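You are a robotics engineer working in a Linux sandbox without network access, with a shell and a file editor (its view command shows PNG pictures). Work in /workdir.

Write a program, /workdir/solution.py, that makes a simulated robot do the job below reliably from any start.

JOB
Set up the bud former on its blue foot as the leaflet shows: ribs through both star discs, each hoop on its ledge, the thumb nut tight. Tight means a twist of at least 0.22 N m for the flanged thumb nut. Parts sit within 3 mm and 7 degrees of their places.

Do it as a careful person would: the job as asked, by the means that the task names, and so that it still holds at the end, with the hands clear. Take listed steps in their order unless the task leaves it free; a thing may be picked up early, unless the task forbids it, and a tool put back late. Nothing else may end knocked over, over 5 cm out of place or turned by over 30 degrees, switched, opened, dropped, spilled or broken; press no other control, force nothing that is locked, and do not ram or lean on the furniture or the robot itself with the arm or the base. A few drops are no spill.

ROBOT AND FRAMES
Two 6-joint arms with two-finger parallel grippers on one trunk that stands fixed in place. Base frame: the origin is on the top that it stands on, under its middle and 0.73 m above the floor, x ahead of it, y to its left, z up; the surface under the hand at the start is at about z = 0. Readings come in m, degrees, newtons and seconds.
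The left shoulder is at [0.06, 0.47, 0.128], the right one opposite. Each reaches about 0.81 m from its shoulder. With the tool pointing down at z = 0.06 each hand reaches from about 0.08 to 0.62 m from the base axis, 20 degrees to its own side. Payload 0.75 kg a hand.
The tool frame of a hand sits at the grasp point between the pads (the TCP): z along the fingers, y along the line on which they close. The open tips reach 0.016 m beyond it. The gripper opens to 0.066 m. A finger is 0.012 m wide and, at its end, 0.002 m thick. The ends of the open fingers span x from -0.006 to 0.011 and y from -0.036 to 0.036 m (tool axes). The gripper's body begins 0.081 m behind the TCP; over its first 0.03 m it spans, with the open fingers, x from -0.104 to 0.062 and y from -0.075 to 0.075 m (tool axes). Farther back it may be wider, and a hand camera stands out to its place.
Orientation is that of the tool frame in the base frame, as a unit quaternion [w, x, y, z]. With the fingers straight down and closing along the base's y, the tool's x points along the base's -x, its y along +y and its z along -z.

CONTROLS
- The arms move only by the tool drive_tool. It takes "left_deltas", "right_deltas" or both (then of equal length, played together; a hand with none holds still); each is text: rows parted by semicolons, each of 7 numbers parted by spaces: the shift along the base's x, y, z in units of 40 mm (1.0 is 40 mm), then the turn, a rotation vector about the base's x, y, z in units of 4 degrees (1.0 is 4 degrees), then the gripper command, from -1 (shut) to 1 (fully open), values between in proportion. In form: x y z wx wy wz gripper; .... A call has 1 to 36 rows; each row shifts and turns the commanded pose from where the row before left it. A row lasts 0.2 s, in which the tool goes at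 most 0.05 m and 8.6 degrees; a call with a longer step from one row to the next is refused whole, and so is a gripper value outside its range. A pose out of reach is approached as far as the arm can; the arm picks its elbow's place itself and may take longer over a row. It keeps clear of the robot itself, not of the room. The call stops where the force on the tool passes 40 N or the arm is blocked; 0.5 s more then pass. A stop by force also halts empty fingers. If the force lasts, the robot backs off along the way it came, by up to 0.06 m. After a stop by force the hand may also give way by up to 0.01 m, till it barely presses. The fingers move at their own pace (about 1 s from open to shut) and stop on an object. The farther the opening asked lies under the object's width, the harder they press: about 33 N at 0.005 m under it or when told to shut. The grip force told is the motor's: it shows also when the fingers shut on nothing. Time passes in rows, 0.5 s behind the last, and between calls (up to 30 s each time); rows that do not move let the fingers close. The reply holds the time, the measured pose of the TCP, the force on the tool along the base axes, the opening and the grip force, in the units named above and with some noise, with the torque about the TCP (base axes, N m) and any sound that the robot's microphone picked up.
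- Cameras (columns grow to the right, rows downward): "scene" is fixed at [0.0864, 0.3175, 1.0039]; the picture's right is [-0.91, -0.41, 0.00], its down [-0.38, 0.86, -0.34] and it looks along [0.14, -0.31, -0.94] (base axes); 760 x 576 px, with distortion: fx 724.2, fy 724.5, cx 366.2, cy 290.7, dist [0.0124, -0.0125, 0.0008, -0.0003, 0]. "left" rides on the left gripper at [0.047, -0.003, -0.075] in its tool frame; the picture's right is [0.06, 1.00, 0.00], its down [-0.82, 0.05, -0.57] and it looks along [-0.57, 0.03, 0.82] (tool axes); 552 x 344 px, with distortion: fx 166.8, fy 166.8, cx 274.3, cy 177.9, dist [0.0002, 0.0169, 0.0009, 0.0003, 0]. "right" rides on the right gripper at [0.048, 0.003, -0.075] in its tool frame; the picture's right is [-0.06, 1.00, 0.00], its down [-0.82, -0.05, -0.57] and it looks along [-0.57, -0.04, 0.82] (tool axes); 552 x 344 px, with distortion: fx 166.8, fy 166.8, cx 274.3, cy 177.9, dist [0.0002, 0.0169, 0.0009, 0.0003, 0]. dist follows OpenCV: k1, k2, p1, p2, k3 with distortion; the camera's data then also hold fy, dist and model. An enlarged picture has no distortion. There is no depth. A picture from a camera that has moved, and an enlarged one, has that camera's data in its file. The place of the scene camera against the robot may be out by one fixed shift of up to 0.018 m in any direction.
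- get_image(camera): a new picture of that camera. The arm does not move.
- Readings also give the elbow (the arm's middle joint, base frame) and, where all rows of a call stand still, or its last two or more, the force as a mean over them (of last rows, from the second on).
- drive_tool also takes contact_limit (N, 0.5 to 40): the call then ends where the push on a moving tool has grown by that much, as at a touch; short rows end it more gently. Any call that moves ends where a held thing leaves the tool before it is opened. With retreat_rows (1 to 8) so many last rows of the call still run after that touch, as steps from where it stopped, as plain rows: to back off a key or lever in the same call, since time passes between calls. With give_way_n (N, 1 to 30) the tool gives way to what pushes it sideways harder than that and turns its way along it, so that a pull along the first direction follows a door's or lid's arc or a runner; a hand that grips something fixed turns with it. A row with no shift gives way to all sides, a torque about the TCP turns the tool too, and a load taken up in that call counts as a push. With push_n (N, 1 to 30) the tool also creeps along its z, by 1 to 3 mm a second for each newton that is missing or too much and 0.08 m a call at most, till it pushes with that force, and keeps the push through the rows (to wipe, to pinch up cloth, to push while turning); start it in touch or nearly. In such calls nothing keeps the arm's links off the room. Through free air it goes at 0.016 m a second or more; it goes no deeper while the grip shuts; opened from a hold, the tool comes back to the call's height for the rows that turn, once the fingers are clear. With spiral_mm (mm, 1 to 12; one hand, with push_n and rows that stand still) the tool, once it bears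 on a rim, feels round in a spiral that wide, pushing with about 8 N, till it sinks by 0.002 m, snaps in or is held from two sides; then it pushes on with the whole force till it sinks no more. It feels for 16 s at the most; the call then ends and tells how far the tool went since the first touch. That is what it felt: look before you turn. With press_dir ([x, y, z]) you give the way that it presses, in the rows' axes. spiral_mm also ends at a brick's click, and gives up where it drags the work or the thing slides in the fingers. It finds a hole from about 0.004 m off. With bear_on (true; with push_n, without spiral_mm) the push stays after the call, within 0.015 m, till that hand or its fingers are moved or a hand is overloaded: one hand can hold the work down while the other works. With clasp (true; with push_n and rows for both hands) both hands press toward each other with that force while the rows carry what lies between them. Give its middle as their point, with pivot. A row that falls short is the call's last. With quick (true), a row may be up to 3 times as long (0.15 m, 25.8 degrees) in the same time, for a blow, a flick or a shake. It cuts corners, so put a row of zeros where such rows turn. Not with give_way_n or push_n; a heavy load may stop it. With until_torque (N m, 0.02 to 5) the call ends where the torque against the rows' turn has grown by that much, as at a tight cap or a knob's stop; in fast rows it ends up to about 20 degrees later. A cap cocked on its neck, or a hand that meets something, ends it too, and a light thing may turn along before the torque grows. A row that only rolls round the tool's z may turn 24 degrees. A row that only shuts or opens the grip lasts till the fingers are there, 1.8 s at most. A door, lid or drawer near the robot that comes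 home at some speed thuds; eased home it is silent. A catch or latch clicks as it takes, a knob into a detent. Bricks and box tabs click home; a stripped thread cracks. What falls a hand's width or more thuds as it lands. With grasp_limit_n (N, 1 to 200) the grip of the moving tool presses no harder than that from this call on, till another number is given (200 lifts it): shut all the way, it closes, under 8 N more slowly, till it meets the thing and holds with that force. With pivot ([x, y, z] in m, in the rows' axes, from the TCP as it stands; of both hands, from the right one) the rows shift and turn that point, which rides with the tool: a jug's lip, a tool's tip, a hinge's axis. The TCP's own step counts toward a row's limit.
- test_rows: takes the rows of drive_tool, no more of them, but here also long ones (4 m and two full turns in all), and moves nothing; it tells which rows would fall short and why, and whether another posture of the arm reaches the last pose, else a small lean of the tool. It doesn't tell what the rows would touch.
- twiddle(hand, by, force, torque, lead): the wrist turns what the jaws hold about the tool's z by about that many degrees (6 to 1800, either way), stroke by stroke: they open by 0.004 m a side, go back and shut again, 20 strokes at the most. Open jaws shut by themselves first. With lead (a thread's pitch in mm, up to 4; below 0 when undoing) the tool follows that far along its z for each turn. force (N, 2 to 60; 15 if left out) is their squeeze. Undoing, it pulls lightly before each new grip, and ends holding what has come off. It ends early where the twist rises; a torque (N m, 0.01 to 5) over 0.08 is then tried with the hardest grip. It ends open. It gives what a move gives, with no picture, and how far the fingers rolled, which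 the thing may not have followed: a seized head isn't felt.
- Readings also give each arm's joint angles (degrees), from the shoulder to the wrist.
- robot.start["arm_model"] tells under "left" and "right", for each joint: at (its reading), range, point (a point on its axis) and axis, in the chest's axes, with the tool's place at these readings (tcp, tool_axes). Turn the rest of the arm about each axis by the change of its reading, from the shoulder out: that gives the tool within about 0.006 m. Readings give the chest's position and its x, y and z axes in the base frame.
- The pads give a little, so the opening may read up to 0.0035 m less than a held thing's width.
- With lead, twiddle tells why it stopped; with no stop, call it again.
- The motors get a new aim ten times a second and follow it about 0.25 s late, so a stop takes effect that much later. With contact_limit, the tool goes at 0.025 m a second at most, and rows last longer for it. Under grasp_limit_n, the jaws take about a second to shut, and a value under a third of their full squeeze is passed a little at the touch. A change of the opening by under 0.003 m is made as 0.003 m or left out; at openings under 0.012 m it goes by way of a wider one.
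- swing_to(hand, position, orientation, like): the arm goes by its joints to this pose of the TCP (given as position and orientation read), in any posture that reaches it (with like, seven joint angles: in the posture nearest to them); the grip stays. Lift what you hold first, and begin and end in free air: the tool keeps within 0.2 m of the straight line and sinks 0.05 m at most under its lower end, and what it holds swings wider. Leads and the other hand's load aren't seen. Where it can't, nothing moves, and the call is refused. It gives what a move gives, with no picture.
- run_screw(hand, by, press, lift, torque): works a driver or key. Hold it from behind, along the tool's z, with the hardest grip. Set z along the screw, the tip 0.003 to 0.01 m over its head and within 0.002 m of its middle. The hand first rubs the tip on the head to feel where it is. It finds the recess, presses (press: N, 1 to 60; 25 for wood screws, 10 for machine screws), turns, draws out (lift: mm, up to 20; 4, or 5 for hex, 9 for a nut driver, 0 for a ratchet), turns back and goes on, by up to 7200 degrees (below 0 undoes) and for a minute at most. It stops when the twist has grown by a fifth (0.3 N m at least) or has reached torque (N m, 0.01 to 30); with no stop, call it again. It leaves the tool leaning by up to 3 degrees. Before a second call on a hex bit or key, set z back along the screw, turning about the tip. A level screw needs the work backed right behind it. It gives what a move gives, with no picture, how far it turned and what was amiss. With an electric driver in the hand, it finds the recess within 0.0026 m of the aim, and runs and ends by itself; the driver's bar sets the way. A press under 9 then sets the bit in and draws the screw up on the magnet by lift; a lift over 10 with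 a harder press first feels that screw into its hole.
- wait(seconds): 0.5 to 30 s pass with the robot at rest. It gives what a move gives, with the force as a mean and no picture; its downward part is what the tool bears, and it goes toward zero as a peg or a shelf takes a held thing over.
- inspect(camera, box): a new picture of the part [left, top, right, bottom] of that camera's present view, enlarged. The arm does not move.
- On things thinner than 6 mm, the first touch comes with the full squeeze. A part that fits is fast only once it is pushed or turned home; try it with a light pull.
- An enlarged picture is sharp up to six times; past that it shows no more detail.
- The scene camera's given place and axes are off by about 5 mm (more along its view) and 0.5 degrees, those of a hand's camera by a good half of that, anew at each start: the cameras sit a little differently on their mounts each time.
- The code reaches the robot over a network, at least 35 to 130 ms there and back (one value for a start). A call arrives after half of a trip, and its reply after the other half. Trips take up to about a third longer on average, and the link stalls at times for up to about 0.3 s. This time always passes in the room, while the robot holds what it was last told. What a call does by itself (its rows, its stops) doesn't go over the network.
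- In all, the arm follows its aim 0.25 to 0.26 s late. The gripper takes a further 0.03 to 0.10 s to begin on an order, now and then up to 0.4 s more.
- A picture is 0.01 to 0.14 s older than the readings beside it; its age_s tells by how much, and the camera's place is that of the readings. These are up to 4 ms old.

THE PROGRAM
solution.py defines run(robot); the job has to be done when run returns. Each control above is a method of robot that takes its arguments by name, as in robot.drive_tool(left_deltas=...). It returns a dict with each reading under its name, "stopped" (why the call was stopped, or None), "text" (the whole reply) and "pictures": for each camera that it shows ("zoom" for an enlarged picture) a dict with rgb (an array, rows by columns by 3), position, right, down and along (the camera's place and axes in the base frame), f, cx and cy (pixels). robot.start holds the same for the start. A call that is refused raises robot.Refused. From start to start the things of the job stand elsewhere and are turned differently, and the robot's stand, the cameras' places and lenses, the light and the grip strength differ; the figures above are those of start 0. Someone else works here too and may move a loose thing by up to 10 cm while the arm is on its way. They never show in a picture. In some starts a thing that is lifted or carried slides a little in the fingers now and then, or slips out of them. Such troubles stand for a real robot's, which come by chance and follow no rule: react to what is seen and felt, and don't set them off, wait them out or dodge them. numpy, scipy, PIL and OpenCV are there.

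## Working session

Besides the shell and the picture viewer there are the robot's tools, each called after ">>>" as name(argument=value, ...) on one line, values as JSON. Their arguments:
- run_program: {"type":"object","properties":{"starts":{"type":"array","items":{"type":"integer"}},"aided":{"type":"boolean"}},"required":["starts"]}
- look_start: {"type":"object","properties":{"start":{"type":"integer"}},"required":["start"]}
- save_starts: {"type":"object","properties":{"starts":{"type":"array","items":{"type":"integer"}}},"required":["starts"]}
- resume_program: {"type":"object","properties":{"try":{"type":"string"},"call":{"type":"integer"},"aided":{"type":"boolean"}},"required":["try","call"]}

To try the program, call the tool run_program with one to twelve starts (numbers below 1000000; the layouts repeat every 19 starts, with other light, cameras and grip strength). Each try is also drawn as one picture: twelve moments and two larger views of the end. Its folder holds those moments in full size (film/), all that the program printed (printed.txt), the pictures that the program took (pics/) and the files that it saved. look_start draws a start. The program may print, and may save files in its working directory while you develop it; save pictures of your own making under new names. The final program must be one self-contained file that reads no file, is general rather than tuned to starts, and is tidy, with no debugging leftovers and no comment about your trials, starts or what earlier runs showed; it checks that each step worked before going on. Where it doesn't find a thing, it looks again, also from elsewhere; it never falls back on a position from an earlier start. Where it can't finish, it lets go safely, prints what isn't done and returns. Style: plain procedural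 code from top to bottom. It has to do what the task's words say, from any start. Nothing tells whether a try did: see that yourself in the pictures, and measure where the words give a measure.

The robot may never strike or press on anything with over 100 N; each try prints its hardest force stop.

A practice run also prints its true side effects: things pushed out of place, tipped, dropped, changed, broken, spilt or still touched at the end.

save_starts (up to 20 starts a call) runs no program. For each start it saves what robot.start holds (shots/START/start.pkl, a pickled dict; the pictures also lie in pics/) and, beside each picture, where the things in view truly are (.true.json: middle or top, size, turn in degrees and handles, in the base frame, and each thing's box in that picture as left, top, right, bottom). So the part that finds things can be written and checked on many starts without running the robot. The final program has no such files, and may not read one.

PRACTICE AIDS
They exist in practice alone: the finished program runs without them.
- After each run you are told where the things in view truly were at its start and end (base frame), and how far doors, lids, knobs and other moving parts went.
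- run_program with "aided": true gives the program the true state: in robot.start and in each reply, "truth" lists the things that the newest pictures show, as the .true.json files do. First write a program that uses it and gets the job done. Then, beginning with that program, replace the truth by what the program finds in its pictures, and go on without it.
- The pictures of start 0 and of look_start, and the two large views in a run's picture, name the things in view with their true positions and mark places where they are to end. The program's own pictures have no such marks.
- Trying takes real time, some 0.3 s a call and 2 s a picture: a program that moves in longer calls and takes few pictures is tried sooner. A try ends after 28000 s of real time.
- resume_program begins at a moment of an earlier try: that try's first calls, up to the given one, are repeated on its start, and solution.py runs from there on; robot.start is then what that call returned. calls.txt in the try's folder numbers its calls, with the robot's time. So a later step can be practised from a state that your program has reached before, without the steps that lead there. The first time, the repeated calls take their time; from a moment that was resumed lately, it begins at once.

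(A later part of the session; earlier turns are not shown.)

```bash
cd /workdir && cat src/i_act.py src/z_debug.py exp_rib.py
```

```text
# ---------------------------------------------------------------- taking and setting parts

def outline_points(name, T):
    return apply(T, KINDS[things[name]["kind"]]["hull"]["corners"])


def sight(hand, name, poses, doubt, spread, view=None):
    """Look for a part within doubt millimetres of one of the poses. Returns its pose and how well the picture shows it."""
    view = view or picture(hand, np.vstack([outline_points(name, T) for T in poses]), doubt + 6)
    reach = doubt * view["f"][0] / max(apply(inv(view["T"]), apply(poses[0], body_of(name)["middle"]))[2], 40)
    T, share, _ = match(view, [(body_of(name), SAME)], poses, min(reach, 90), spread, bodies([name]))
    keep("sight", view, name=name, T=T, share=share)
    return T, share


def part_pose(hand):
    return tool_pose(hand) @ arms[hand]["hold"]


def check_hold(hand, swing=4):
    """Measure how the part sits in the fingers. Above all, it may have swung about the line between the pads."""
    arm, T, pads = arms[hand], part_pose(hand), tool_pose(hand) @ pose((2.5, 0, 10))
    axes = np.kron(np.eye(2), pads[:3, :3])
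    axes[:3, 3:] = np.radians(np.cross(pads[:3, :3].T, T[:3, 3] - pads[:3, 3])).T
    poses = [pads @ pose(turn=(0, a, 0)) @ inv(pads) @ T for a in range(-swing, swing + 1, 2)]
    T, share = sight(hand, arm["load"], poses, 2, axes @ np.diag(np.square([1, 0.7, 1, 1.2, 2, 1.2])) @ axes.T)
    log("hold", share, gap(SAME, inv(pads) @ T @ inv(part_pose(hand)) @ pads), opening_now(hand))
    if share > 0.5:
        arm["hold"] = inv(tool_pose(hand)) @ T
    return share


def pick(plan):
    hand, name, G = plan["hand"], plan["name"], plan["grasp"]
    arm, thing = arms[hand], things[name]
    thing["T"] = thing["T"] @ plan["turn"]
    park(other(hand))
    set_jaws(hand, jaws_for(plan["width"]))
    travel(hand, joints_to(arm, thing["T"] @ G @ pose((0, 0, -50))))
    for back, doubt, within in ((18, 10, 3), (0, 3, (1.3, 1.8, 1.8))):
        T, share = sight(hand, name, [thing["T"]], doubt, (doubt, doubt, doubt / 2, 0.7, 0.7, 2))
        log("see", name, share, gap(thing["T"], T))
        if share < 0.55:
            raise Trouble(f"the {name} is not where it was")
        thing["T"] = T
        land(hand, T @ G @ pose((0, 0, -back)), within, (T @ G)[:3, 2], (0, 0, 10))
    set_jaws(hand, 0)
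    log("shut", opening_now(hand), state["readings"][hand + "_finger_force"], gap(tool_pose(hand), thing["T"] @ G))
    if not plan["width"] - 4.5 < opening_now(hand) < plan["width"] + 3 or opening_now(hand) < 1:
        raise Trouble(f"the fingers missed the {name}")
    hold = inv(tool_pose(hand)) @ thing["T"]
    hold[1, 3] = inv(G)[1, 3]
    arm.update(load=name, hold=hold)
    glide(hand, pose((0, 0, 32)) @ tool_pose(hand), 4, False)
    check_hold(hand)


def carry(hand, T, pace=4, free=True):
    """Bring the held part straight to the pose T."""
    glide(hand, T @ inv(arms[hand]["hold"]), pace, free)


def sway_about(hand, T, sway):
    """Circle the held part twice about the pose T, by shifts and turns in its own axes."""
    arm, t = arms[hand], np.linspace(0, 4 * np.pi, 21)
    swing = np.stack([np.cos(t), np.sin(t), 0 * t, np.sin(t / 2), 0 * t, np.sin(t / 2)], 1) * sway
    swing *= np.clip(4 - np.abs(2 * t / np.pi - 4), 0, 1)[:, None]
    follow(hand, [joints_now(hand)] + [joints_to(arm, T @ pose(s[:3], s[3:]) @ inv(arm["hold"])) for s in swing], False)


def feed(hand, goal, way, sway, stride=8, short=2.0):
    """Push the held part along the way to the goal. Where it catches, sway it ever wider under a light push."""
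    size, last, caught = 0.4, np.inf, np.inf
    for _ in range(40):
        left = (goal[:3, 3] - part_pose(hand)[:3, 3]) @ way
        log("feed", left, gap(part_pose(hand), goal), np.array(state["readings"][hand + "_contact_force"]))
        if left < short:
            return
        if last - left > 1.5:
            carry(hand, pose(way * min(stride - left, 3)) @ goal, 3, False)
        elif size < 4.5 or caught - left > 4:
            size, caught = 1.2 if caught - left > 4 else size + 0.8, left
            log("sway", size)
            sway_about(hand, pose(way * (8 - left)) @ goal, size * sway)
        else:
            break
        last = left
    raise Trouble(f"the {arms[hand]['load']} does not go in")


def assembly():
    """The foot and the parts on it, in the foot's frame."""
    return [(body_of("foot"), SAME)] + [(body_of(n), t["seat"]) for n, t in things.items() if t["seat"] is not None]


def sight_foot(hand, F, points, doubt=2):
    """Where this hand's camera sees the foot and the parts on it from here."""
    view = picture(hand, apply(F, points), 10)
    loose = bodies(["foot"] + [n for n, t in things.items() if t["seat"] is not None])
    T, share, _ = match(view, assembly(), [F], 25, (doubt, doubt, doubt, 0.4, 0.4, 0.5), loose)
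    log("foot", share, gap(F, T))
    keep("foot", view, name="foot", T=T, share=share)
    return T if share > 0.4 else F


def release(hand, width):
    arm = arms[hand]
    follow(hand, [joints_now(hand)] * 2, False)
    things[arm["load"]]["T"], arm["load"] = part_pose(hand), None
    set_jaws(hand, jaws_for(width))
    glide(hand, tool_pose(hand) @ pose((0, 0, -45)), 4, False)


def thread_on(plan):
    """Put the held sleeve or disc over the rod's tip and on down the square."""
    hand, seat, F = plan["hand"], plan["seat"], things["foot"]["T"]
    arm = arms[hand]

    def at(z):
        return F @ pose((0, 0, z - seat[2, 3])) @ seat

    travel(hand, joints_to(arm, at(ROD_TOP + 14) @ inv(arm["hold"])))
    check_hold(hand)
    F = sight_foot(hand, F, rod(20, 90, ROD_TOP))
    land(hand, at(ROD_TOP + 4) @ inv(arm["hold"]), 1.5, -Z, arm["hold"][:3, 3])
    sway = np.array([1, 1, 0, 0, 0, 1.2 if "disc" in plan["name"] else 0])
    feed(hand, at(SQUARE_TOP - 10), -Z, sway)
    lowest = seat[2, 3] + max(plan["drop"], 12)
    for z in np.linspace(SQUARE_TOP - 10, lowest, int((SQUARE_TOP - lowest) / 20) + 1)[1:]:
        carry(hand, at(z), 3, False)
        log("down", gap(part_pose(hand), at(z)))
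        if part_pose(hand)[2, 3] - z > 11:
            break
    check_hold(hand)
    release(hand, plan["width"])
    return F


def slot_in(plan):
    """Slide the held rib sideways into both discs' slots, and then down into its socket."""
    hand, seat, F = plan["hand"], plan["seat"], things["foot"]["T"]
    arm = arms[hand]
    travel(hand, joints_to(arm, F @ seat @ pose((36, 0, 18)) @ inv(arm["hold"])))
    check_hold(hand)
    F = sight_foot(hand, F, rod(50, 14, 120))
    ready = F @ seat @ pose((26, 0, 18))
    land(hand, ready @ inv(arm["hold"]), (2.5, 1, 2.5), -ready[:3, 0], apply(arm["hold"], (20, 0, 25)))
    feed(hand, F @ seat @ pose((0, 0, 18)), -(F @ seat)[:3, 0], np.array([0, 1, 0, 1, 0, 0]))
    feed(hand, F @ seat @ pose((0, 0, 0.5)), -Z, np.array([1, 1, 0, 0, 0, 0]))
    release(hand, plan["width"])
    return F


def lower_on(plan):
    """Lower the held hoop over the ribs onto its ledge."""
    hand, seat, F = plan["hand"], plan["seat"], things["foot"]["T"]
    arm = arms[hand]
    travel(hand, joints_to(arm, F @ pose((0, 0, ROD_TOP + 14 - seat[2, 3])) @ seat @ inv(arm["hold"])))
    check_hold(hand)
    F = sight_foot(hand, F, rod(50, 70, ROD_TOP))
    land(hand, F @ pose((0, 0, 26)) @ seat @ inv(arm["hold"]), 1.5, -Z, arm["hold"][:3, 3])
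    feed(hand, F @ pose((0, 0, 0.5)) @ seat, -Z, np.array([1, 1, 0, 0, 0, 0]))
    release(hand, plan["width"])
    return F


def install(names, goals):
    plan = make_plan(names, goals)
    if plan is None:
        raise Trouble(f"no hand can set the {names[0]}")
    name, hand = plan["name"], plan["hand"]
    log("PLAN", name, hand, plan["cost"], plan["width"], "lean", 180 - tilt_of(plan["grasp"]), "drop", plan["drop"], azimuth(plan["seat"][:3, 0]))
    pick(plan)
    F = (slot_in if name in RIBS else lower_on if name in HOOPS else thread_on)(plan)
    T, share = sight(hand, name, [F @ plan["seat"]], 4, (2, 2, 3, 2, 2, 3))
    log("SET", name, share, gap(F @ plan["seat"], T))
    things[name].update(seat=plan["seat"], T=things["foot"]["T"] @ plan["seat"])


def hardest_socket(name):
    """Of the free sockets, the one that points farthest away from the arms; it needs the most room."""
    F = things["foot"]["T"]
    return max(seats(name), key=lambda S: min(norm(apply(F @ S, (70, 0, 0)) - arm["shoulder"]) for arm in arms.values()))


import pickle, time, traceback
np.set_printoptions(precision=2, suppress=True, linewidth=200)
LOG = open("log.txt", "w")
KEPT = [0]
SEEN = set()
T0 = time.time()


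def log(*a):
    print("%6.1f %4d" % (state["readings"]["clock"], time.time() - T0), *[round(float(x), 2) if isinstance(x, (float, np.floating)) else x for x in a], file=LOG, flush=True)


def keep(tag, view, **k):
    KEPT[0] += 1
    log("pic", KEPT[0], tag, *[v for n, v in k.items() if isinstance(v, float)], k.get("name", ""))
    d = {n: v for n, v in view.items() if isinstance(n, str) and n not in ("slopes", "fingers", "rgb")}
    d["png"] = cv2.imencode(".png", view["rgb"])[1]
    d.update(tag=tag, info=k, things={n: dict(t) for n, t in things.items()}, fixtures={n: f[1] for n, f in fixtures.items()},
             arms={h: dict(a) for h, a in arms.items()}, readings={n: v for n, v in state["readings"].items() if n not in ("pictures", "text", "truth")})
    with open("views.pkl", "ab") as f:
        pickle.dump(d, f)


class Counting:
    def __init__(self, robot, calls=0):
        self._r, self.calls = robot, calls

    def __getattr__(self, name):
        f = getattr(self._r, name)
        if name in ("start", "Refused"):
            return f

        def call(**k):
            self.calls += 1
            r = f(**k)
            if name == "drive_tool":
                t = r["text"].split("\n")[0]
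                import re
                key = re.sub(r"[-0-9.]+", "#", t)[:60]
                if key not in SEEN:
                    SEEN.add(key); log("TEXT", r["text"][:400].replace("\n", " | "))
            return r
        return call


def checkpoint(tag):
    import zlib
    log("CHECKPOINT", tag, state["robot"].calls)
    lenses = {c: {k: (np.zeros_like(v) if k == "rgb" else v) for k, v in l.items() if isinstance(k, str) and k != "slopes"} for c, l in state["lenses"].items()}
    st = {k: v for k, v in state.items() if k not in ("robot", "lenses", "readings")}
    st.update(lenses=lenses, readings={n: v for n, v in state["readings"].items() if n not in ("pictures", "text", "truth")})
    open("state_%d.pkl" % state["robot"].calls, "wb").write(zlib.compress(pickle.dumps(dict(state=st, arms=arms, things=things, fixtures=fixtures, calls=state["robot"].calls))))


def begin(robot):
    """True if resumed from a checkpoint"""
    if "RESUME" in globals():
        import base64, zlib
        ds = [pickle.loads(zlib.decompress(base64.b64decode(r))) for r in RESUME]
        d = min(ds, key=lambda d: abs(d["state"]["readings"]["clock"] - robot.start["clock"]) + 1000 * sum(norm(np.array(d["state"]["readings"][h + "_position"]) - robot.start[h + "_position"]) for h in ("left", "right")))
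        state.update(d["state"], robot=Counting(robot, d["calls"])); arms.update(d["arms"]); things.update(d["things"]); fixtures.update(d["fixtures"])
        for arm in arms.values():
            arm.setdefault("doubt", AIM_DOUBT)
        return True
    start_up(Counting(robot))
    return False


_play, _follow = play, follow


def play(hand, steps, **options):
    arm = arms[hand]
    arm.setdefault("true", read_pose(hand))
    for s in steps:
        arm["true"] = nudged(arm["true"], s)
    try:
        _play(hand, steps, **options)
    except Trouble:
        arm["true"] = read_pose(hand)
        raise


def follow(hand, path, free=True):
    arm, before = arms[hand], joints_now(hand)
    _follow(hand, path, free)
    if free and np.abs(joints_now(hand) - path[-1]).max() > 2.5:
        log("BIG MISS", joints_now(hand) - path[-1], state["readings"]["text"][:300].replace("\n", " | "))
    with open("moves.pkl", "ab") as f:
        pickle.dump(dict(hand=hand, path=np.array(path), before=before, after=joints_now(hand), true=joints_for(arm, arm["true"]), free=free, load=arm["load"],
                         clock=state["readings"]["clock"], force=state["readings"][hand + "_contact_force"], torque=state["readings"][hand + "_torque"]), f)


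def observer(hand, S):
    """dev: put the other hand where it sees the rib's foot best"""
    eye = other(hand); arm = arms[eye]; target = apply(S, (30, 0, 50)); best = (-1, None)
    work = [(b, T) for out in (36, 0) for b, T in solids(arms[hand], joints_to(arms[hand], S @ pose((out, 0, 10)) @ inv(arms[hand]["hold"])), 6)]
    cloud = np.vstack([obstacles(eye, (), False)] + [apply(T, b["skin"]) for b, T in work])
    for turn, tilt in product(range(-90, 91, 15), (50, 65, 80)):
        gaze = spin(azimuth(target - arm["shoulder"]) + turn) @ pose(turn=(0, 180 - tilt, 0))
        T = pose(target) @ gaze @ pose((0, 0, -300), (0, 10, 0)) @ pose(-arm["mount"][:3, 3])
        q = joints_to(arm, T)
        if strain(arm, q) < 3 and room(eye, q, cloud) > 30:
            v = dict(state["lenses"][eye], T=eye_pose(arm, q, arm["cal"]))
            p, _ = seen_edges(v, [(body_of(RIBS[0]), S @ pose((0, 0, 14)))], bodies([arms[hand]["load"]]) + work[4:])
            score = (p[:, 2] < 90).sum() * (0.3 + abs(unit(target - v["T"][:3, 3]) @ S[:3, 1]))
            best = max(best, (score, q), key=lambda b: b[0])
    log("observer", best[0])
    state["watch"] = None
    if best[1] is not None:
        fixtures["work"] = dict(skin=cloud), SAME
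        try:
            travel(eye, best[1])
            state["watch"] = things["foot"]["T"]
        except Trouble:
            pass
        del fixtures["work"]


def rel(S, T, point):
    D = inv(S) @ T
    return np.r_[apply(D, point) - point, turn_of(D)]


def watch(hand, tag, F, seat):
    own = inv(F @ seat) @ part_pose(hand)
    if state["watch"] is None:
        return log("W", tag, "own", rel(SAME, own, (33, 0, 0)))
    name, E = arms[hand]["load"], state["watch"]
    view = picture(other(hand), apply(E @ seat, block(0, 80, -10, 10, -5, 130)), 5)
    load = [(body_of(name), E @ seat @ own)]
    E, s1, _ = match(view, assembly(), [E], 25, (3, 3, 3, 0.4, 0.4, 0.5), load)
    state["watch"] = E
    pads = E @ seat @ own @ inv(arms[hand]["hold"]) @ pose((2.5, 0, 10))
    poses = [pads @ pose(turn=(0, a, 0)) @ inv(pads) @ E @ seat @ own for a in range(-6, 7, 1)]
    T, s2, _ = match(view, [(body_of(name), SAME)], poses, 12, (2, 1, 2, 0.7, 1, 0.7), [(b, E @ P) for b, P in assembly()])
    keep("watch", view, name=name, T=T, share=s2)
    log("W", tag, "own", rel(SAME, own, (33, 0, 0)), "obs", rel(E @ seat, T, (33, 0, 0)), s1, s2)


def through(hand, poses, pace):
    """Carry the held part through the poses."""
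    stops = [tool_pose(hand)] + [T @ inv(arms[hand]["hold"]) for T in poses]
    follow(hand, [joints_now(hand)] + [q for A, B in zip(stops, stops[1:]) for q in line(hand, A, B, pace)[1:]], False)


def slot_in(plan):
    hand, seat, F = plan["hand"], plan["seat"], things["foot"]["T"]
    arm = arms[hand]

    def rib_at(out, side, lean, yaw, up=16):
        return F @ seat @ pose((20 + out, side, up + 24), (0, lean, 0)) @ spin(yaw) @ pose((-20, 0, -24))

    def reached(z):
        return apply(inv(F @ seat) @ part_pose(hand), (20, 0, z))[0] - 20

    travel(hand, joints_to(arm, rib_at(36, 0, 0, 0) @ inv(arm["hold"])))
    observer(hand, F @ seat)
    check_hold(hand)
    F = sight_foot(hand, F, rod(50, 14, 120))
    view, sides = picture(hand, apply(F @ seat, block(0, 45, -25, 25, 36, 104)), 5), []
    for disc, radius in (("wide disc", 42), ("narrow disc", 33)):
        D = F @ things[disc]["seat"]
        T, share = sight(hand, disc, [D @ spin(a) for a in range(-4, 5, 1)], 1, (0.3, 0.3, 0.3, 0.2, 0.2, 1), view)
        sides.append(np.radians(gap(D, T)[5]) * radius if share > 0.5 else 0)
        log(disc, share, gap(D, T))
    watch(hand, "ready", F, seat)
    for k, (mouth, z, yaw) in enumerate(((22, 24, 10), (13 - 4.2, 84, 5))):
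        for shift in (0, 1.5, -1.5, 3, -3):
            y = sides[k] + shift
            land(hand, rib_at(mouth + 4, y - 2, 4, yaw) @ inv(arm["hold"]), (2, 1, 2.5), -(F @ seat)[:3, 0], apply(arm["hold"], (20, 0, z)))
            through(hand, [rib_at(mouth - 1.5, y - 2, 4, yaw), rib_at(mouth - 4.5, y + 3, 4, yaw), rib_at(mouth - 7, y, 4, 0)], 1)
            check_hold(hand, 8)
            watch(hand, f"disc{k}", F, seat)
            log("reached", reached(24), reached(84))
            if reached(z) < (22, 13)[k] - 3:
                break
            carry(hand, rib_at(mouth + 8, y, 4, 0), 3, False)
        else:
            raise Trouble("no slot")
    carry(hand, rib_at(1, 0, 0, 0), 2, False)
    check_hold(hand)
    watch(hand, "in", F, seat)
    grid = np.mgrid[-4:4.1:0.2, -3:3.1:0.2].reshape(2, -1).T
    chance = np.exp(-0.5 * ((grid / (1.3, 0.9)) ** 2).sum(1))
    for hop in range(16):
        x, y = grid[np.argmax([chance @ np.exp(-norm(grid - g) ** 2) for g in grid])]
        through(hand, [rib_at(x, y, 0, 0, 16), rib_at(x, y, 0, 0, 6)], 2)
        at = apply(inv(F @ seat) @ part_pose(hand), (33, 0, 0)) - (33, 0, 0)
        log("hop", hop, x, y, at)
        if at[2] < 9.5:
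            break
        watch(hand, "hop", F, seat)
        if hop % 2:
            sway_about(hand, rib_at(x, y, 0, 0, 6), np.array([1.5, 1.5, 0, 0, 0, 0]))
            watch(hand, "swayed", F, seat)
            if (inv(F @ seat) @ part_pose(hand))[2, 3] < 9:
                break
        chance *= 1 - 0.8 * np.exp(-0.5 * (norm(grid - at[:2]) / 0.5) ** 2)
        carry(hand, rib_at(*at[:2], 0, 0, 17), 3, False)
        check_hold(hand)
    else:
        raise Trouble("no socket")
    carry(hand, rib_at(*at[:2], 0, 0, -1), 2, False)
    check_hold(hand)
    watch(hand, "home", F, seat)
    release(hand, plan["width"])
    return F


def run(robot):
    try:
        if not begin(robot):
            survey()
            log([n for n, t in things.items() if t["T"] is None])
        for name in ["short sleeve", "wide disc", "long sleeve", "narrow disc"]:
            if things[name]["seat"] is None:
                checkpoint(name)
                install([name], seats(name))
        while names := [r for r in RIBS if things[r]["seat"] is None]:
            checkpoint("rib")
            install(names, [hardest_socket(names[0])])
            if len(names) == 6:
                break
        checkpoint("end")
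    except Exception:
        log(traceback.format_exc()); print(traceback.format_exc()[-150:])
        for hand in arms:
            keep("end", picture(hand, [tool_pose(hand)[:3, 3]], 80))
        keep("end", picture("scene", [things["foot"]["T"][:3, 3] + 80 * Z], 120))
```

>>> run_program(starts=[0,1,7,9])

```text
start 0: the program ran to its end; ended at 581 s after 138 calls; force stops 0; side effects: none; picture: runs/018_start0/film.png
truly, at the start (base frame, m): plywood rib middle [0.228, 0.115, 0.082], turned -93.0 degrees; plywood rib middle [0.264, 0.113, 0.082], turned -93.0 degrees; plywood rib middle [0.3, 0.112, 0.082], turned -93.0 degrees; plywood rib middle [0.336, 0.11, 0.082], turned -93.0 degrees; plywood rib middle [0.372, 0.108, 0.082], turned -93.0 degrees; plywood rib middle [0.408, 0.107, 0.082], turned -93.0 degrees; plywood rib middle [0.444, 0.105, 0.082], turned -93.0 degrees; plywood rib middle [0.48, 0.103, 0.082], turned -93.0 degrees; short sleeve middle [0.127, 0.013, 0.018], turned 45.0 degrees; wide star disc middle [0.259, 0.253, 0.028], turned -162.0 degrees; long sleeve middle [0.144, 0.294, 0.026], turned -108.0 degrees; narrow star disc middle [0.454, 0.316, 0.028], turned -162.0 degrees; large former hoop middle [0.192, -0.232, 0.03], turned 176.0 degrees; middle former hoop middle [0.35, -0.244, 0.03], turned 176.0 degrees; small former hoop middle [0.192, -0.232, 0.03], turned 176.0 degrees; flanged thumb nut middle [0.458, 0.016, 0.01], turned 96.0 degrees
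truly, at the end (base frame, m): plywood rib middle [0.228, 0.115, 0.082], turned -93.0 degrees; plywood rib middle [0.264, 0.113, 0.082], turned -93.0 degrees; plywood rib middle [0.3, 0.112, 0.082], turned -93.0 degrees; plywood rib middle [0.336, 0.11, 0.082], turned -93.0 degrees; plywood rib middle [0.372, 0.108, 0.082], turned -93.0 degrees; plywood rib middle [0.408, 0.107, 0.082], turned -93.0 degrees; plywood rib middle [0.444, 0.105, 0.082], turned -93.0 degrees; plywood rib middle [0.48, 0.103, 0.082], turned -93.0 degrees; short sleeve middle [0.127, 0.013, 0.018], turned 45.0 degrees; wide star disc middle [0.259, 0.253, 0.028], turned -162.0 degrees; long sleeve middle [0.144, 0.294, 0.026], turned -108.0 degrees; narrow star disc middle [0.454, 0.316, 0.028], turned -162.0 degrees; large former hoop middle [0.192, -0.232, 0.03], turned 176.0 degrees; middle former hoop middle [0.35, -0.244, 0.03], turned 176.0 degrees; small former hoop middle [0.192, -0.232, 0.03], turned 176.0 degrees; flanged thumb nut middle [0.32, -0.03, 0.172], turned -64.0 degrees

start 1: the program ran to its end; ended at 350 s after 124 calls; force stops 0; side effects: none; picture: runs/018_start1/film.png
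truly, at the start (base frame, m): plywood rib middle [0.076, 0.09, 0.082], turned -85.0 degrees; plywood rib middle [0.112, 0.094, 0.082], turned -85.0 degrees; plywood rib middle [0.148, 0.097, 0.082], turned -85.0 degrees; plywood rib middle [0.184, 0.101, 0.082], turned -85.0 degrees; plywood rib middle [0.22, 0.104, 0.082], turned -85.0 degrees; plywood rib middle [0.256, 0.107, 0.082], turned -85.0 degrees; plywood rib middle [0.291, 0.111, 0.082], turned -85.0 degrees; plywood rib middle [0.327, 0.114, 0.082], turned -85.0 degrees; short sleeve middle [0.215, 0.022, 0.018], turned 87.0 degrees; wide star disc middle [0.252, 0.26, 0.028], turned -177.0 degrees; long sleeve middle [0.459, 0.056, 0.026], turned -118.0 degrees; narrow star disc middle [0.456, 0.27, 0.028], turned -177.0 degrees; large former hoop middle [0.218, -0.23, 0.03], turned 180.0 degrees; middle former hoop middle [0.376, -0.232, 0.03], turned 180.0 degrees; small former hoop middle [0.218, -0.23, 0.03], turned 180.0 degrees; flanged thumb nut middle [0.122, -0.029, 0.01], turned 88.0 degrees
truly, at the end (base frame, m): plywood rib middle [0.076, 0.09, 0.082], turned -85.0 degrees; plywood rib middle [0.112, 0.094, 0.082], turned -85.0 degrees; plywood rib middle [0.148, 0.097, 0.082], turned -85.0 degrees; plywood rib middle [0.184, 0.101, 0.082], turned -85.0 degrees; plywood rib middle [0.22, 0.104, 0.082], turned -85.0 degrees; plywood rib middle [0.256, 0.107, 0.082], turned -85.0 degrees; plywood rib middle [0.291, 0.111, 0.082], turned -85.0 degrees; plywood rib middle [0.327, 0.114, 0.082], turned -85.0 degrees; short sleeve middle [0.215, 0.022, 0.018], turned 87.0 degrees; wide star disc middle [0.252, 0.26, 0.028], turned -177.0 degrees; long sleeve middle [0.459, 0.056, 0.026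], turned -118.0 degrees; narrow star disc middle [0.456, 0.27, 0.028], turned -177.0 degrees; large former hoop middle [0.218, -0.23, 0.03], turned 180.0 degrees; middle former hoop middle [0.376, -0.232, 0.03], turned 180.0 degrees; small former hoop middle [0.218, -0.23, 0.03], turned 180.0 degrees; flanged thumb nut middle [0.32, -0.03, 0.173], turned 101.0 degrees

start 7: the program ran to its end; ended at 439 s after 132 calls; force stops 0; side effects: none; picture: runs/018_start7/film.png
truly, at the start (base frame, m): plywood rib middle [0.227, 0.096, 0.082], turned -81.0 degrees; plywood rib middle [0.263, 0.102, 0.082], turned -81.0 degrees; plywood rib middle [0.298, 0.107, 0.082], turned -81.0 degrees; plywood rib middle [0.334, 0.112, 0.082], turned -81.0 degrees; plywood rib middle [0.369, 0.118, 0.082], turned -81.0 degrees; plywood rib middle [0.405, 0.123, 0.082], turned -81.0 degrees; plywood rib middle [0.44, 0.129, 0.082], turned -81.0 degrees; plywood rib middle [0.476, 0.134, 0.082], turned -81.0 degrees; short sleeve middle [0.339, 0.307, 0.012], turned 4.0 degrees; wide star disc middle [0.22, 0.245, 0.028], turned 180.0 degrees; long sleeve middle [0.267, 0.316, 0.026], turned 174.0 degrees; narrow star disc middle [0.425, 0.245, 0.028], turned 180.0 degrees; large former hoop middle [0.147, -0.196, 0.03], turned 179.0 degrees; middle former hoop middle [0.305, -0.199, 0.03], turned 179.0 degrees; small former hoop middle [0.147, -0.196, 0.03], turned 179.0 degrees; flanged thumb nut middle [0.192, -0.056, 0.01], turned -159.0 degrees
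truly, at the end (base frame, m): plywood rib middle [0.227, 0.096, 0.082], turned -81.0 degrees; plywood rib middle [0.263, 0.102, 0.082], turned -81.0 degrees; plywood rib middle [0.298, 0.107, 0.082], turned -81.0 degrees; plywood rib middle [0.334, 0.112, 0.082], turned -81.0 degrees; plywood rib middle [0.369, 0.118, 0.082], turned -81.0 degrees; plywood rib middle [0.405, 0.123, 0.082], turned -81.0 degrees; plywood rib middle [0.44, 0.129, 0.082], turned -81.0 degrees; plywood rib middle [0.476, 0.134, 0.082], turned -81.0 degrees; short sleeve middle [0.339, 0.307, 0.012], turned 4.0 degrees; wide star disc middle [0.22, 0.245, 0.028], turned 180.0 degrees; long sleeve middle [0.267, 0.316, 0.026], turned 174.0 degrees; narrow star disc middle [0.425, 0.245, 0.028], turned 180.0 degrees; large former hoop middle [0.147, -0.196, 0.03], turned 179.0 degrees; middle former hoop middle [0.305, -0.199, 0.03], turned 179.0 degrees; small former hoop middle [0.147, -0.196, 0.03], turned 179.0 degrees; flanged thumb nut middle [0.32, -0.03, 0.173], turned -110.0 degrees

start 9: the program ran to its end; ended at 290 s after 115 calls; force stops 0; side effects: none; picture: runs/018_start9/film.png
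truly, at the start (base frame, m): plywood rib middle [0.164, 0.12, 0.082], turned -95.0 degrees; plywood rib middle [0.199, 0.117, 0.082], turned -95.0 degrees; plywood rib middle [0.235, 0.114, 0.082], turned -95.0 degrees; plywood rib middle [0.271, 0.111, 0.082], turned -95.0 degrees; plywood rib middle [0.307, 0.107, 0.082], turned -95.0 degrees; plywood rib middle [0.343, 0.104, 0.082], turned -95.0 degrees; plywood rib middle [0.379, 0.101, 0.082], turned -95.0 degrees; plywood rib middle [0.415, 0.098, 0.082], turned -95.0 degrees; short sleeve middle [0.476, 0.32, 0.018], turned -88.0 degrees; wide star disc middle [0.271, 0.234, 0.028], turned -176.0 degrees; long sleeve middle [0.24, 0.331, 0.026], turned 54.0 degrees; narrow star disc middle [0.475, 0.247, 0.028], turned -176.0 degrees; large former hoop middle [0.196, -0.208, 0.03], turned 171.0 degrees; middle former hoop middle [0.352, -0.233, 0.03], turned 171.0 degrees; small former hoop middle [0.196, -0.208, 0.03], turned 171.0 degrees; flanged thumb nut middle [0.508, -0.112, 0.01], turned -137.0 degrees
truly, at the end (base frame, m): plywood rib middle [0.164, 0.12, 0.082], turned -95.0 degrees; plywood rib middle [0.199, 0.117, 0.082], turned -95.0 degrees; plywood rib middle [0.235, 0.114, 0.082], turned -95.0 degrees; plywood rib middle [0.271, 0.111, 0.082], turned -95.0 degrees; plywood rib middle [0.307, 0.107, 0.082], turned -95.0 degrees; plywood rib middle [0.343, 0.104, 0.082], turned -95.0 degrees; plywood rib middle [0.379, 0.101, 0.082], turned -95.0 degrees; plywood rib middle [0.415, 0.098, 0.082], turned -95.0 degrees; short sleeve middle [0.476, 0.32, 0.018], turned -88.0 degrees; wide star disc middle [0.271, 0.234, 0.028], turned -176.0 degrees; long sleeve middle [0.24, 0.331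, 0.026], turned 54.0 degrees; narrow star disc middle [0.475, 0.247, 0.028], turned -176.0 degrees; large former hoop middle [0.196, -0.208, 0.03], turned 171.0 degrees; middle former hoop middle [0.352, -0.233, 0.03], turned 171.0 degrees; small former hoop middle [0.196, -0.208, 0.03], turned 171.0 degrees; flanged thumb nut middle [0.37, -0.03, 0.173], turned -124.0 degrees
^^^
  File "solution.py", line 698, in route
    raise Trouble(f"no free way for the {hand} hand")
<run_path>.Trouble: no free way for the right hand
```

```bash
cd /workdir && cat lg.sh; for s in 0 1; do echo == $s; grep -n "tips" runs/018_start$s/log.txt | cut -c1-100 | head -20; sed -n '/CHECKPOINT surveyed/,$p' runs/018_start$s/log.txt | grep -v " pic " | cut -c1-420; done
```

```text
#!/bin/bash
# lg.sh run start [from [to]] : compact log
grep -v -E " pic |^  |Traceback|CHECKPOINT| cal | cand " runs/$(printf %03d $1)_start$2/log.txt | awk -v a=${3:-0} -v b=${4:-99999} '$1>=a && $1<=b {$1=int($1); $2=""; print}' | sed -E 's/(\.[0-9])[0-9]([] ])/\1\2/g; s/(\.[0-9])[0-9]([] ])/\1\2/g; s/\[ /[/g; s/ \]/]/g; s/ +/ /g' | cut -c1-170
== 0
3:  18.8   20 tips 0.91 [-1.77 -2.66  2.28]
6:  25.6   29 tips 0.9 [ 0.94 -0.89 -0.07]
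9:  31.2   38 tips 0.94 [ 0.75 -1.03 -0.12]
12:  36.5   44 tips 0.91 [ 0.44 -0.81  0.01]
15:  41.7   52 tips 0.94 [ 0.43 -0.43  0.63]
18:  47.9   59 tips 0.93 [ 0.72 -0.17  0.22]
21:  53.6   66 tips 0.93 [-0.02 -0.36 -0.03]
30:  94.4  102 tips 0.94 [ 2.6  -0.24  1.46]
33: 100.7  110 tips 0.93 [0.32 0.24 0.53]
36: 106.7  117 tips 0.95 [-0.43  0.17 -0.19]
39: 112.7  127 tips 0.91 [-0.12  0.35  0.56]
42: 119.1  135 tips 0.98 [-1.18  0.78  0.23]
45: 125.3  142 tips 0.93 [-0.18  1.14  0.4 ]
48: 131.3  151 tips 0.93 [-0.14  0.68  0.31]
 164.3  327 CHECKPOINT surveyed 72
 164.3  328 PLAN nut right 4.61 20.0
 202.6  362 see nut 0.9 [-0.48 -1.73  0.98  0.26  0.29 -2.49]
 206.4  367 land [ 1.39 -0.36  3.07] [-0.08  0.2   0.01]
 210.0  372 land [ 0.87 -0.48  1.67] [-0.16  0.28  0.01]
 210.0  373 see nut 0.89 [-0.17 -0.03 -0.02  0.11  0.01 -2.08]
 212.9  376 land [1.46 0.04 0.81] [-0.19  0.11  0.12]
 216.4  380 land [ 1.66  0.32 -0.57] [-0.13  0.01  0.19]
 220.3  385 land [-0.62 -0.98 -0.01] [0.05 0.03 0.08]
 221.5  387 shut 29.1 33.3 [-0.87 -0.46  0.12 -0.22 -0.21 -0.03]
 224.6  393 hold 0.85 [-0.5  -0.57 -0.49  0.18  0.15  0.23] 29.1
 231.0  404 hold 0.88 [0.08 0.29 1.04 0.18 0.4  0.32] 29.1
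 231.0  406 foot 0.93 [ 0.05 -0.52  0.05  0.05  0.26  0.14]
 238.2  417 NUT above 0.9 [  0.09   1.61 179.08  -0.61   0.26  -2.62]
 240.5  420 land [ 2.57 -1.26  3.39] [-0.66  0.25 -0.05]
 244.3  426 land [-0.31  0.17  0.42] [-0.08  0.13 -0.12]
 246.3  429 down 168 [-0.46 -1.1  -1.46 -0.46  0.09  0.01] [-1.7 -3.8 -5.1]
 246.3  431 NUT down 0.91 [  1.69   0.52 166.67  -0.23   0.23  -1.02]
 248.4  434 down 163 [-0.6  -0.26  1.04 -0.15  0.12 -0.28] [-0.5  0.9 -1. ]
 248.4  435 NUT down 0.94 [  1.46   1.06 163.95  -0.11  -0.01  -2.02]
 250.9  439 down 158 [-0.01  0.12  5.52  0.69 -0.27 -0.36] [3.5 4.8 6.5]
 250.9  440 NUT down 0.93 [  1.52   1.13 163.92  -0.01  -0.05  -2.51]
 256.8  448 swayed [-0.89 -0.36  5.72  0.01 -0.18 -0.39]
 256.8  450 NUT swayed 0.94 [  0.79   1.15 164.09  -0.08  -0.1   -3.32]
 263.4  459 NUT released 0.94 [  0.86   0.92 163.98  -0.1   -0.06  -2.99]
 263.4  459 CHECKPOINT released 107
 284.7  478 NUT own 0.9 [  0.33  -1.34 164.52   0.55   0.34  -0.6 ]
 294.8  486 land [-1.    0.32  1.59] [ 0.06 -0.39 -0.02]
 298.6  491 land [-0.2  -0.56  3.13] [-0.31 -0.08 -0.03]
 302.7  494 land [-0.44  0.04  1.05] [-0.06 -0.04 -0.04]
 306.5  497 land [-1.33 -0.4  -0.07] [ 0.08 -0.22  0.11]
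 310.1  500 land [ 0.07 -0.01  1.16] [-0.29  0.08  0.11]
 313.8  503 land [ 0.18 -0.06  3.44] [-0.22 -0.01  0.14]
 313.8  503 q [ 57.93  43.5   39.37   2.58  97.93 -13.25]
 353.9  539 twiddle ['fingers rolled: 234.0', 'strokes: 6', 'stopped: the arm has no room for the strokes'] the arm has no room for the strokes
 353.9  539 moved [  -0.      0.48    0.91   -0.57    0.34 -178.19] [ 57.69  43.3   39.55   3.28  97.61 164.78] 29.4
 353.9  541 NUT turned 0.91 [  1.38   0.93 163.27  -0.    -0.05   2.3 ]
 403.1  597 twiddle ['fingers rolled: 210.0', 'strokes: 5', 'stopped: the arm has no room for the strokes'] the arm has no room for the strokes
 403.1  597 moved [-0.11 -0.71 -0.22 -0.27  0.15 10.82] [ 57.66  43.52  39.21   3.25  98.15 153.94] 29.4
 403.1  599 NUT turned 0.9 [  1.28   1.16 162.66  -0.08   0.07  -0.76]
 431.0  629 twiddle ['fingers rolled: 14.0', 'strokes: 3', 'stopped: the arm has no room for the strokes'] the arm has no room for the strokes
 431.0  629 moved [ -0.01   0.46  -1.89   0.16   0.5  -12.38] [ 57.47  43.52  39.58   3.82  97.73 166.19] 29.4
 431.0  631 NUT turned 0.92 [  1.31   0.95 162.53   0.02   0.     2.3 ]
 462.2  665 twiddle ['fingers rolled: 46.0', 'strokes: 3', 'stopped: the arm has no room for the strokes'] the arm has no room for the strokes
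 462.2  665 moved [ 0.41 -1.4   2.11  0.2  -0.08 20.4 ] [ 57.38  43.48  39.24   3.75  98.28 145.7 ] 28.8
 462.2  667 NUT turned 0.91 [  1.28   1.25 162.52  -0.12   0.08  17.11]
 512.9  725 twiddle ['fingers rolled: 24.0', 'strokes: 3', 'stopped: the arm has no room for the strokes'] the arm has no room for the strokes
 512.9  725 moved [ -1.3   -1.04 -11.06  -0.36   1.15 -29.75] [ 57.03  42.83  42.5    4.78  95.79 175.15] 53.4
 512.9  727 NUT turned 0.87 [  1.5    0.86 162.35  -0.02  -0.28  -3.5 ]
 552.9  762 twiddle ['stopped: the force on the tool changed by as much as was asked; the commanded pose is now the measured one', 'fingers rolled: 1.0', 'strokes: 1'] the force on the tool changed by as much as was asked; the commanded pose is now the measured one
 552.9  762 moved [ 2.4  -1.4  -8.33  0.18  0.12 -0.27] [ 56.64  42.63  44.43   4.97  93.98 174.98] 65.9
 552.9  763 NUT turned 0.85 [  1.53   0.77 162.29  -0.    -0.21  -3.72]
 581.1  787 twiddle ['stopped: the force on the tool changed by as much as was asked; the commanded pose is now the measured one', 'fingers rolled: 0.0', 'strokes: 0'] the force on the tool changed by as much as was asked; the commanded pose is now the measured one
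 581.1  787 moved [-2.58  0.76 47.14  2.14 -1.91 54.32] [ 57.1   43.22  34.33   4.58 102.51 121.34] 65.0
 581.1  788 NUT turned 0.93 [  1.34   1.1  162.38  -0.17   0.03  -4.55]
== 1
3:  18.4   21 tips 0.94 [3.19 1.89 1.23]
6:  25.1   31 tips 0.95 [ 0.27 -0.5   0.57]
9:  31.0   38 tips 0.91 [ 0.14 -0.25  0.08]
12:  36.4   46 tips 0.9 [-0.11 -0.27 -0.1 ]
15:  41.9   53 tips 0.95 [ 0.05  0.02 -0.38]
18:  47.7   60 tips 0.94 [0.61 0.76 0.35]
21:  53.3   67 tips 0.91 [0.57 0.29 0.18]
30:  92.6  104 tips 0.63 [ 0.63 -1.21 -0.46]
33:  98.3  111 tips 0.75 [ 1.76 -0.12 -3.72]
36: 103.9  117 tips 0.96 [ 2.43 -1.07 -1.58]
39: 109.8  126 tips 0.94 [ 1.53  0.81 -0.91]
42: 115.0  133 tips 0.95 [ 1.29  1.08 -0.88]
45: 120.7  141 tips 0.93 [ 2.33  0.87 -0.85]
48: 126.0  149 tips 0.96 [2.29 0.49 0.06]
 157.8  320 CHECKPOINT surveyed 72
 157.8  322 PLAN nut right 1.38 0.0
 197.1  353 see nut 0.93 [ 0.44  0.07  1.34  0.05  0.44 -1.43]
 200.4  356 land [-0.54 -0.62  2.84] [ 0.06  0.19 -0.14]
 200.4  359 see nut 0.9 [-0.12  0.03 -0.23  0.01  0.02 -0.37]
 203.3  362 land [-0.16 -0.46 -0.08] [-0.18 -0.11  0.17]
 204.2  363 shut 28.7 22.3 [-0.47 -0.42 -0.09 -0.05  0.09 -0.17]
 207.2  370 hold 0.88 [-0.37  0.52 -0.04 -0.16 -0.04  0.06] 28.7
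 217.6  390 hold 0.92 [ 0.48 -1.79  0.27 -0.28 -0.35 -0.03] 28.7
 217.6  392 foot 0.86 [-0.22  0.27  0.91 -0.13 -0.02 -0.15]
 224.8  404 NUT above 0.9 [ -0.61   1.11 183.57  -0.24  -0.51   3.62]
 226.9  407 land [ 0.17 -0.13  5.32] [-0.41  0.42  0.08]
 231.0  414 land [-0.34 -0.99  0.59] [-0.09  0.26  0.11]
 232.9  418 down 168 [ 0.91 -0.21 -4.12 -0.35  0.08 -0.45] [11.8 20.5 10.6]
 232.9  419 NUT down 0.96 [  0.19   1.29 162.96  -0.38  -0.07   1.27]
 234.7  422 down 163 [ 0.96 -0.1   0.91  0.09 -0.1  -0.12] [ 0.  -0.8 -3.5]
 234.7  423 NUT down 0.95 [  0.33   1.17 162.9   -0.26  -0.12   1.66]
 236.8  427 down 158 [ 1.06 -0.02  5.75  0.52 -0.39 -0.03] [11.7 18.6 14.5]
 236.8  428 NUT down 0.92 [  0.36   1.03 162.76  -0.39  -0.07   1.26]
 242.5  437 swayed [ 0.66 -0.19  5.94  0.32 -0.13 -0.01]
 242.5  439 NUT swayed 0.93 [ -0.04   0.82 163.01  -0.34   0.08   1.45]
 249.7  449 NUT released 0.95 [  0.13   0.63 162.88  -0.45  -0.11   2.38]
 249.7  449 CHECKPOINT released 102
 272.6  473 NUT own 0.88 [ -0.11  -0.1  164.76   0.2    0.17  -0.26]
 282.3  481 land [-0.04 -0.24 -0.37] [ 0.17 -0.17 -0.04]
 282.3  481 q [60.02 44.86 36.94 -2.04 98.55 12.95]
 333.5  523 twiddle ['stopped: the force on the tool changed by as much as was asked; the commanded pose is now the measured one', 'fingers rolled: 142.0', 'strokes: 4'] the force on the tool changed by as much as was asked; the commanded pose is now the measured one
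 333.5  523 moved [  -1.75   -3.2    57.56    1.58    0.19 -102.12] [ 60.19  47.85  20.27  -2.56 111.2  115.04] 65.8
 333.5  525 NUT turned 0.92 [  0.37   0.71 162.6   -0.22  -0.15  11.6 ]
 337.7  528 twiddle ['fingers rolled: 0.0', 'strokes: 0', 'stopped: the jaws are shut, and hold nothing'] the jaws are shut, and hold nothing
 337.7  528 moved [-0.97 -0.29  4.38  0.03 -0.42  0.03] [ 60.4   47.95  19.2   -2.94 111.94 115.08] 0.0
 337.7  529 NUT turned 0.92 [  0.35   0.91 162.58  -0.29  -0.17  11.16]
 340.2  531 twiddle ['fingers rolled: 0.0', 'strokes: 0', 'stopped: the jaws are shut, and hold nothing'] the jaws are shut, and hold nothing
 340.2  531 moved [ 0.   0.2 -0.3  0.   0.  -0. ] [ 60.42  47.98  19.21  -2.94 111.9  115.09] 0.0
 340.2  532 NUT turned 0.94 [  0.4    0.83 162.56  -0.32  -0.15  12.45]
 342.6  534 twiddle ['fingers rolled: 0.0', 'strokes: 0', 'stopped: the jaws are shut, and hold nothing'] the jaws are shut, and hold nothing
 342.6  534 moved [ 0.1  0.4 -0.5 -0.  -0.   0.1] [ 60.43  48.07  19.15  -2.94 111.87 115.01] 0.0
 342.6  535 NUT turned 0.93 [  0.39   0.58 162.56  -0.24  -0.24  -2.26]
 345.1  538 twiddle ['fingers rolled: 0.0', 'strokes: 0', 'stopped: the jaws are shut, and hold nothing'] the jaws are shut, and hold nothing
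 345.1  538 moved [-0.   0.1 -0.3  0.   0.  -0. ] [ 60.43  48.05  19.25  -2.93 111.8  115.02] 0.0
 345.1  539 NUT turned 0.92 [  0.41   0.8  162.54  -0.29  -0.17  10.66]
 347.5  540 twiddle ['fingers rolled: 0.0', 'strokes: 0', 'stopped: the jaws are shut, and hold nothing'] the jaws are shut, and hold nothing
 347.5  540 moved [ 0.01  0.2   0.81  0.1  -0.05 -0.1 ] [ 60.44  48.11  18.97  -2.93 111.9  115.12] 0.0
 347.5  542 NUT turned 0.92 [  0.42   0.78 162.56  -0.3   -0.17  10.89]
 350.0  543 twiddle ['fingers rolled: 0.0', 'strokes: 0', 'stopped: the jaws are shut, and hold nothing'] the jaws are shut, and hold nothing
 350.0  543 moved [ 0.1 -0.   0.1 -0.  -0.   0. ] [ 60.43  48.16  18.86  -2.93 111.96 115.11] 0.0
 350.0  545 NUT turned 0.9 [  0.4    0.7  162.57  -0.29  -0.15  11.34]
```

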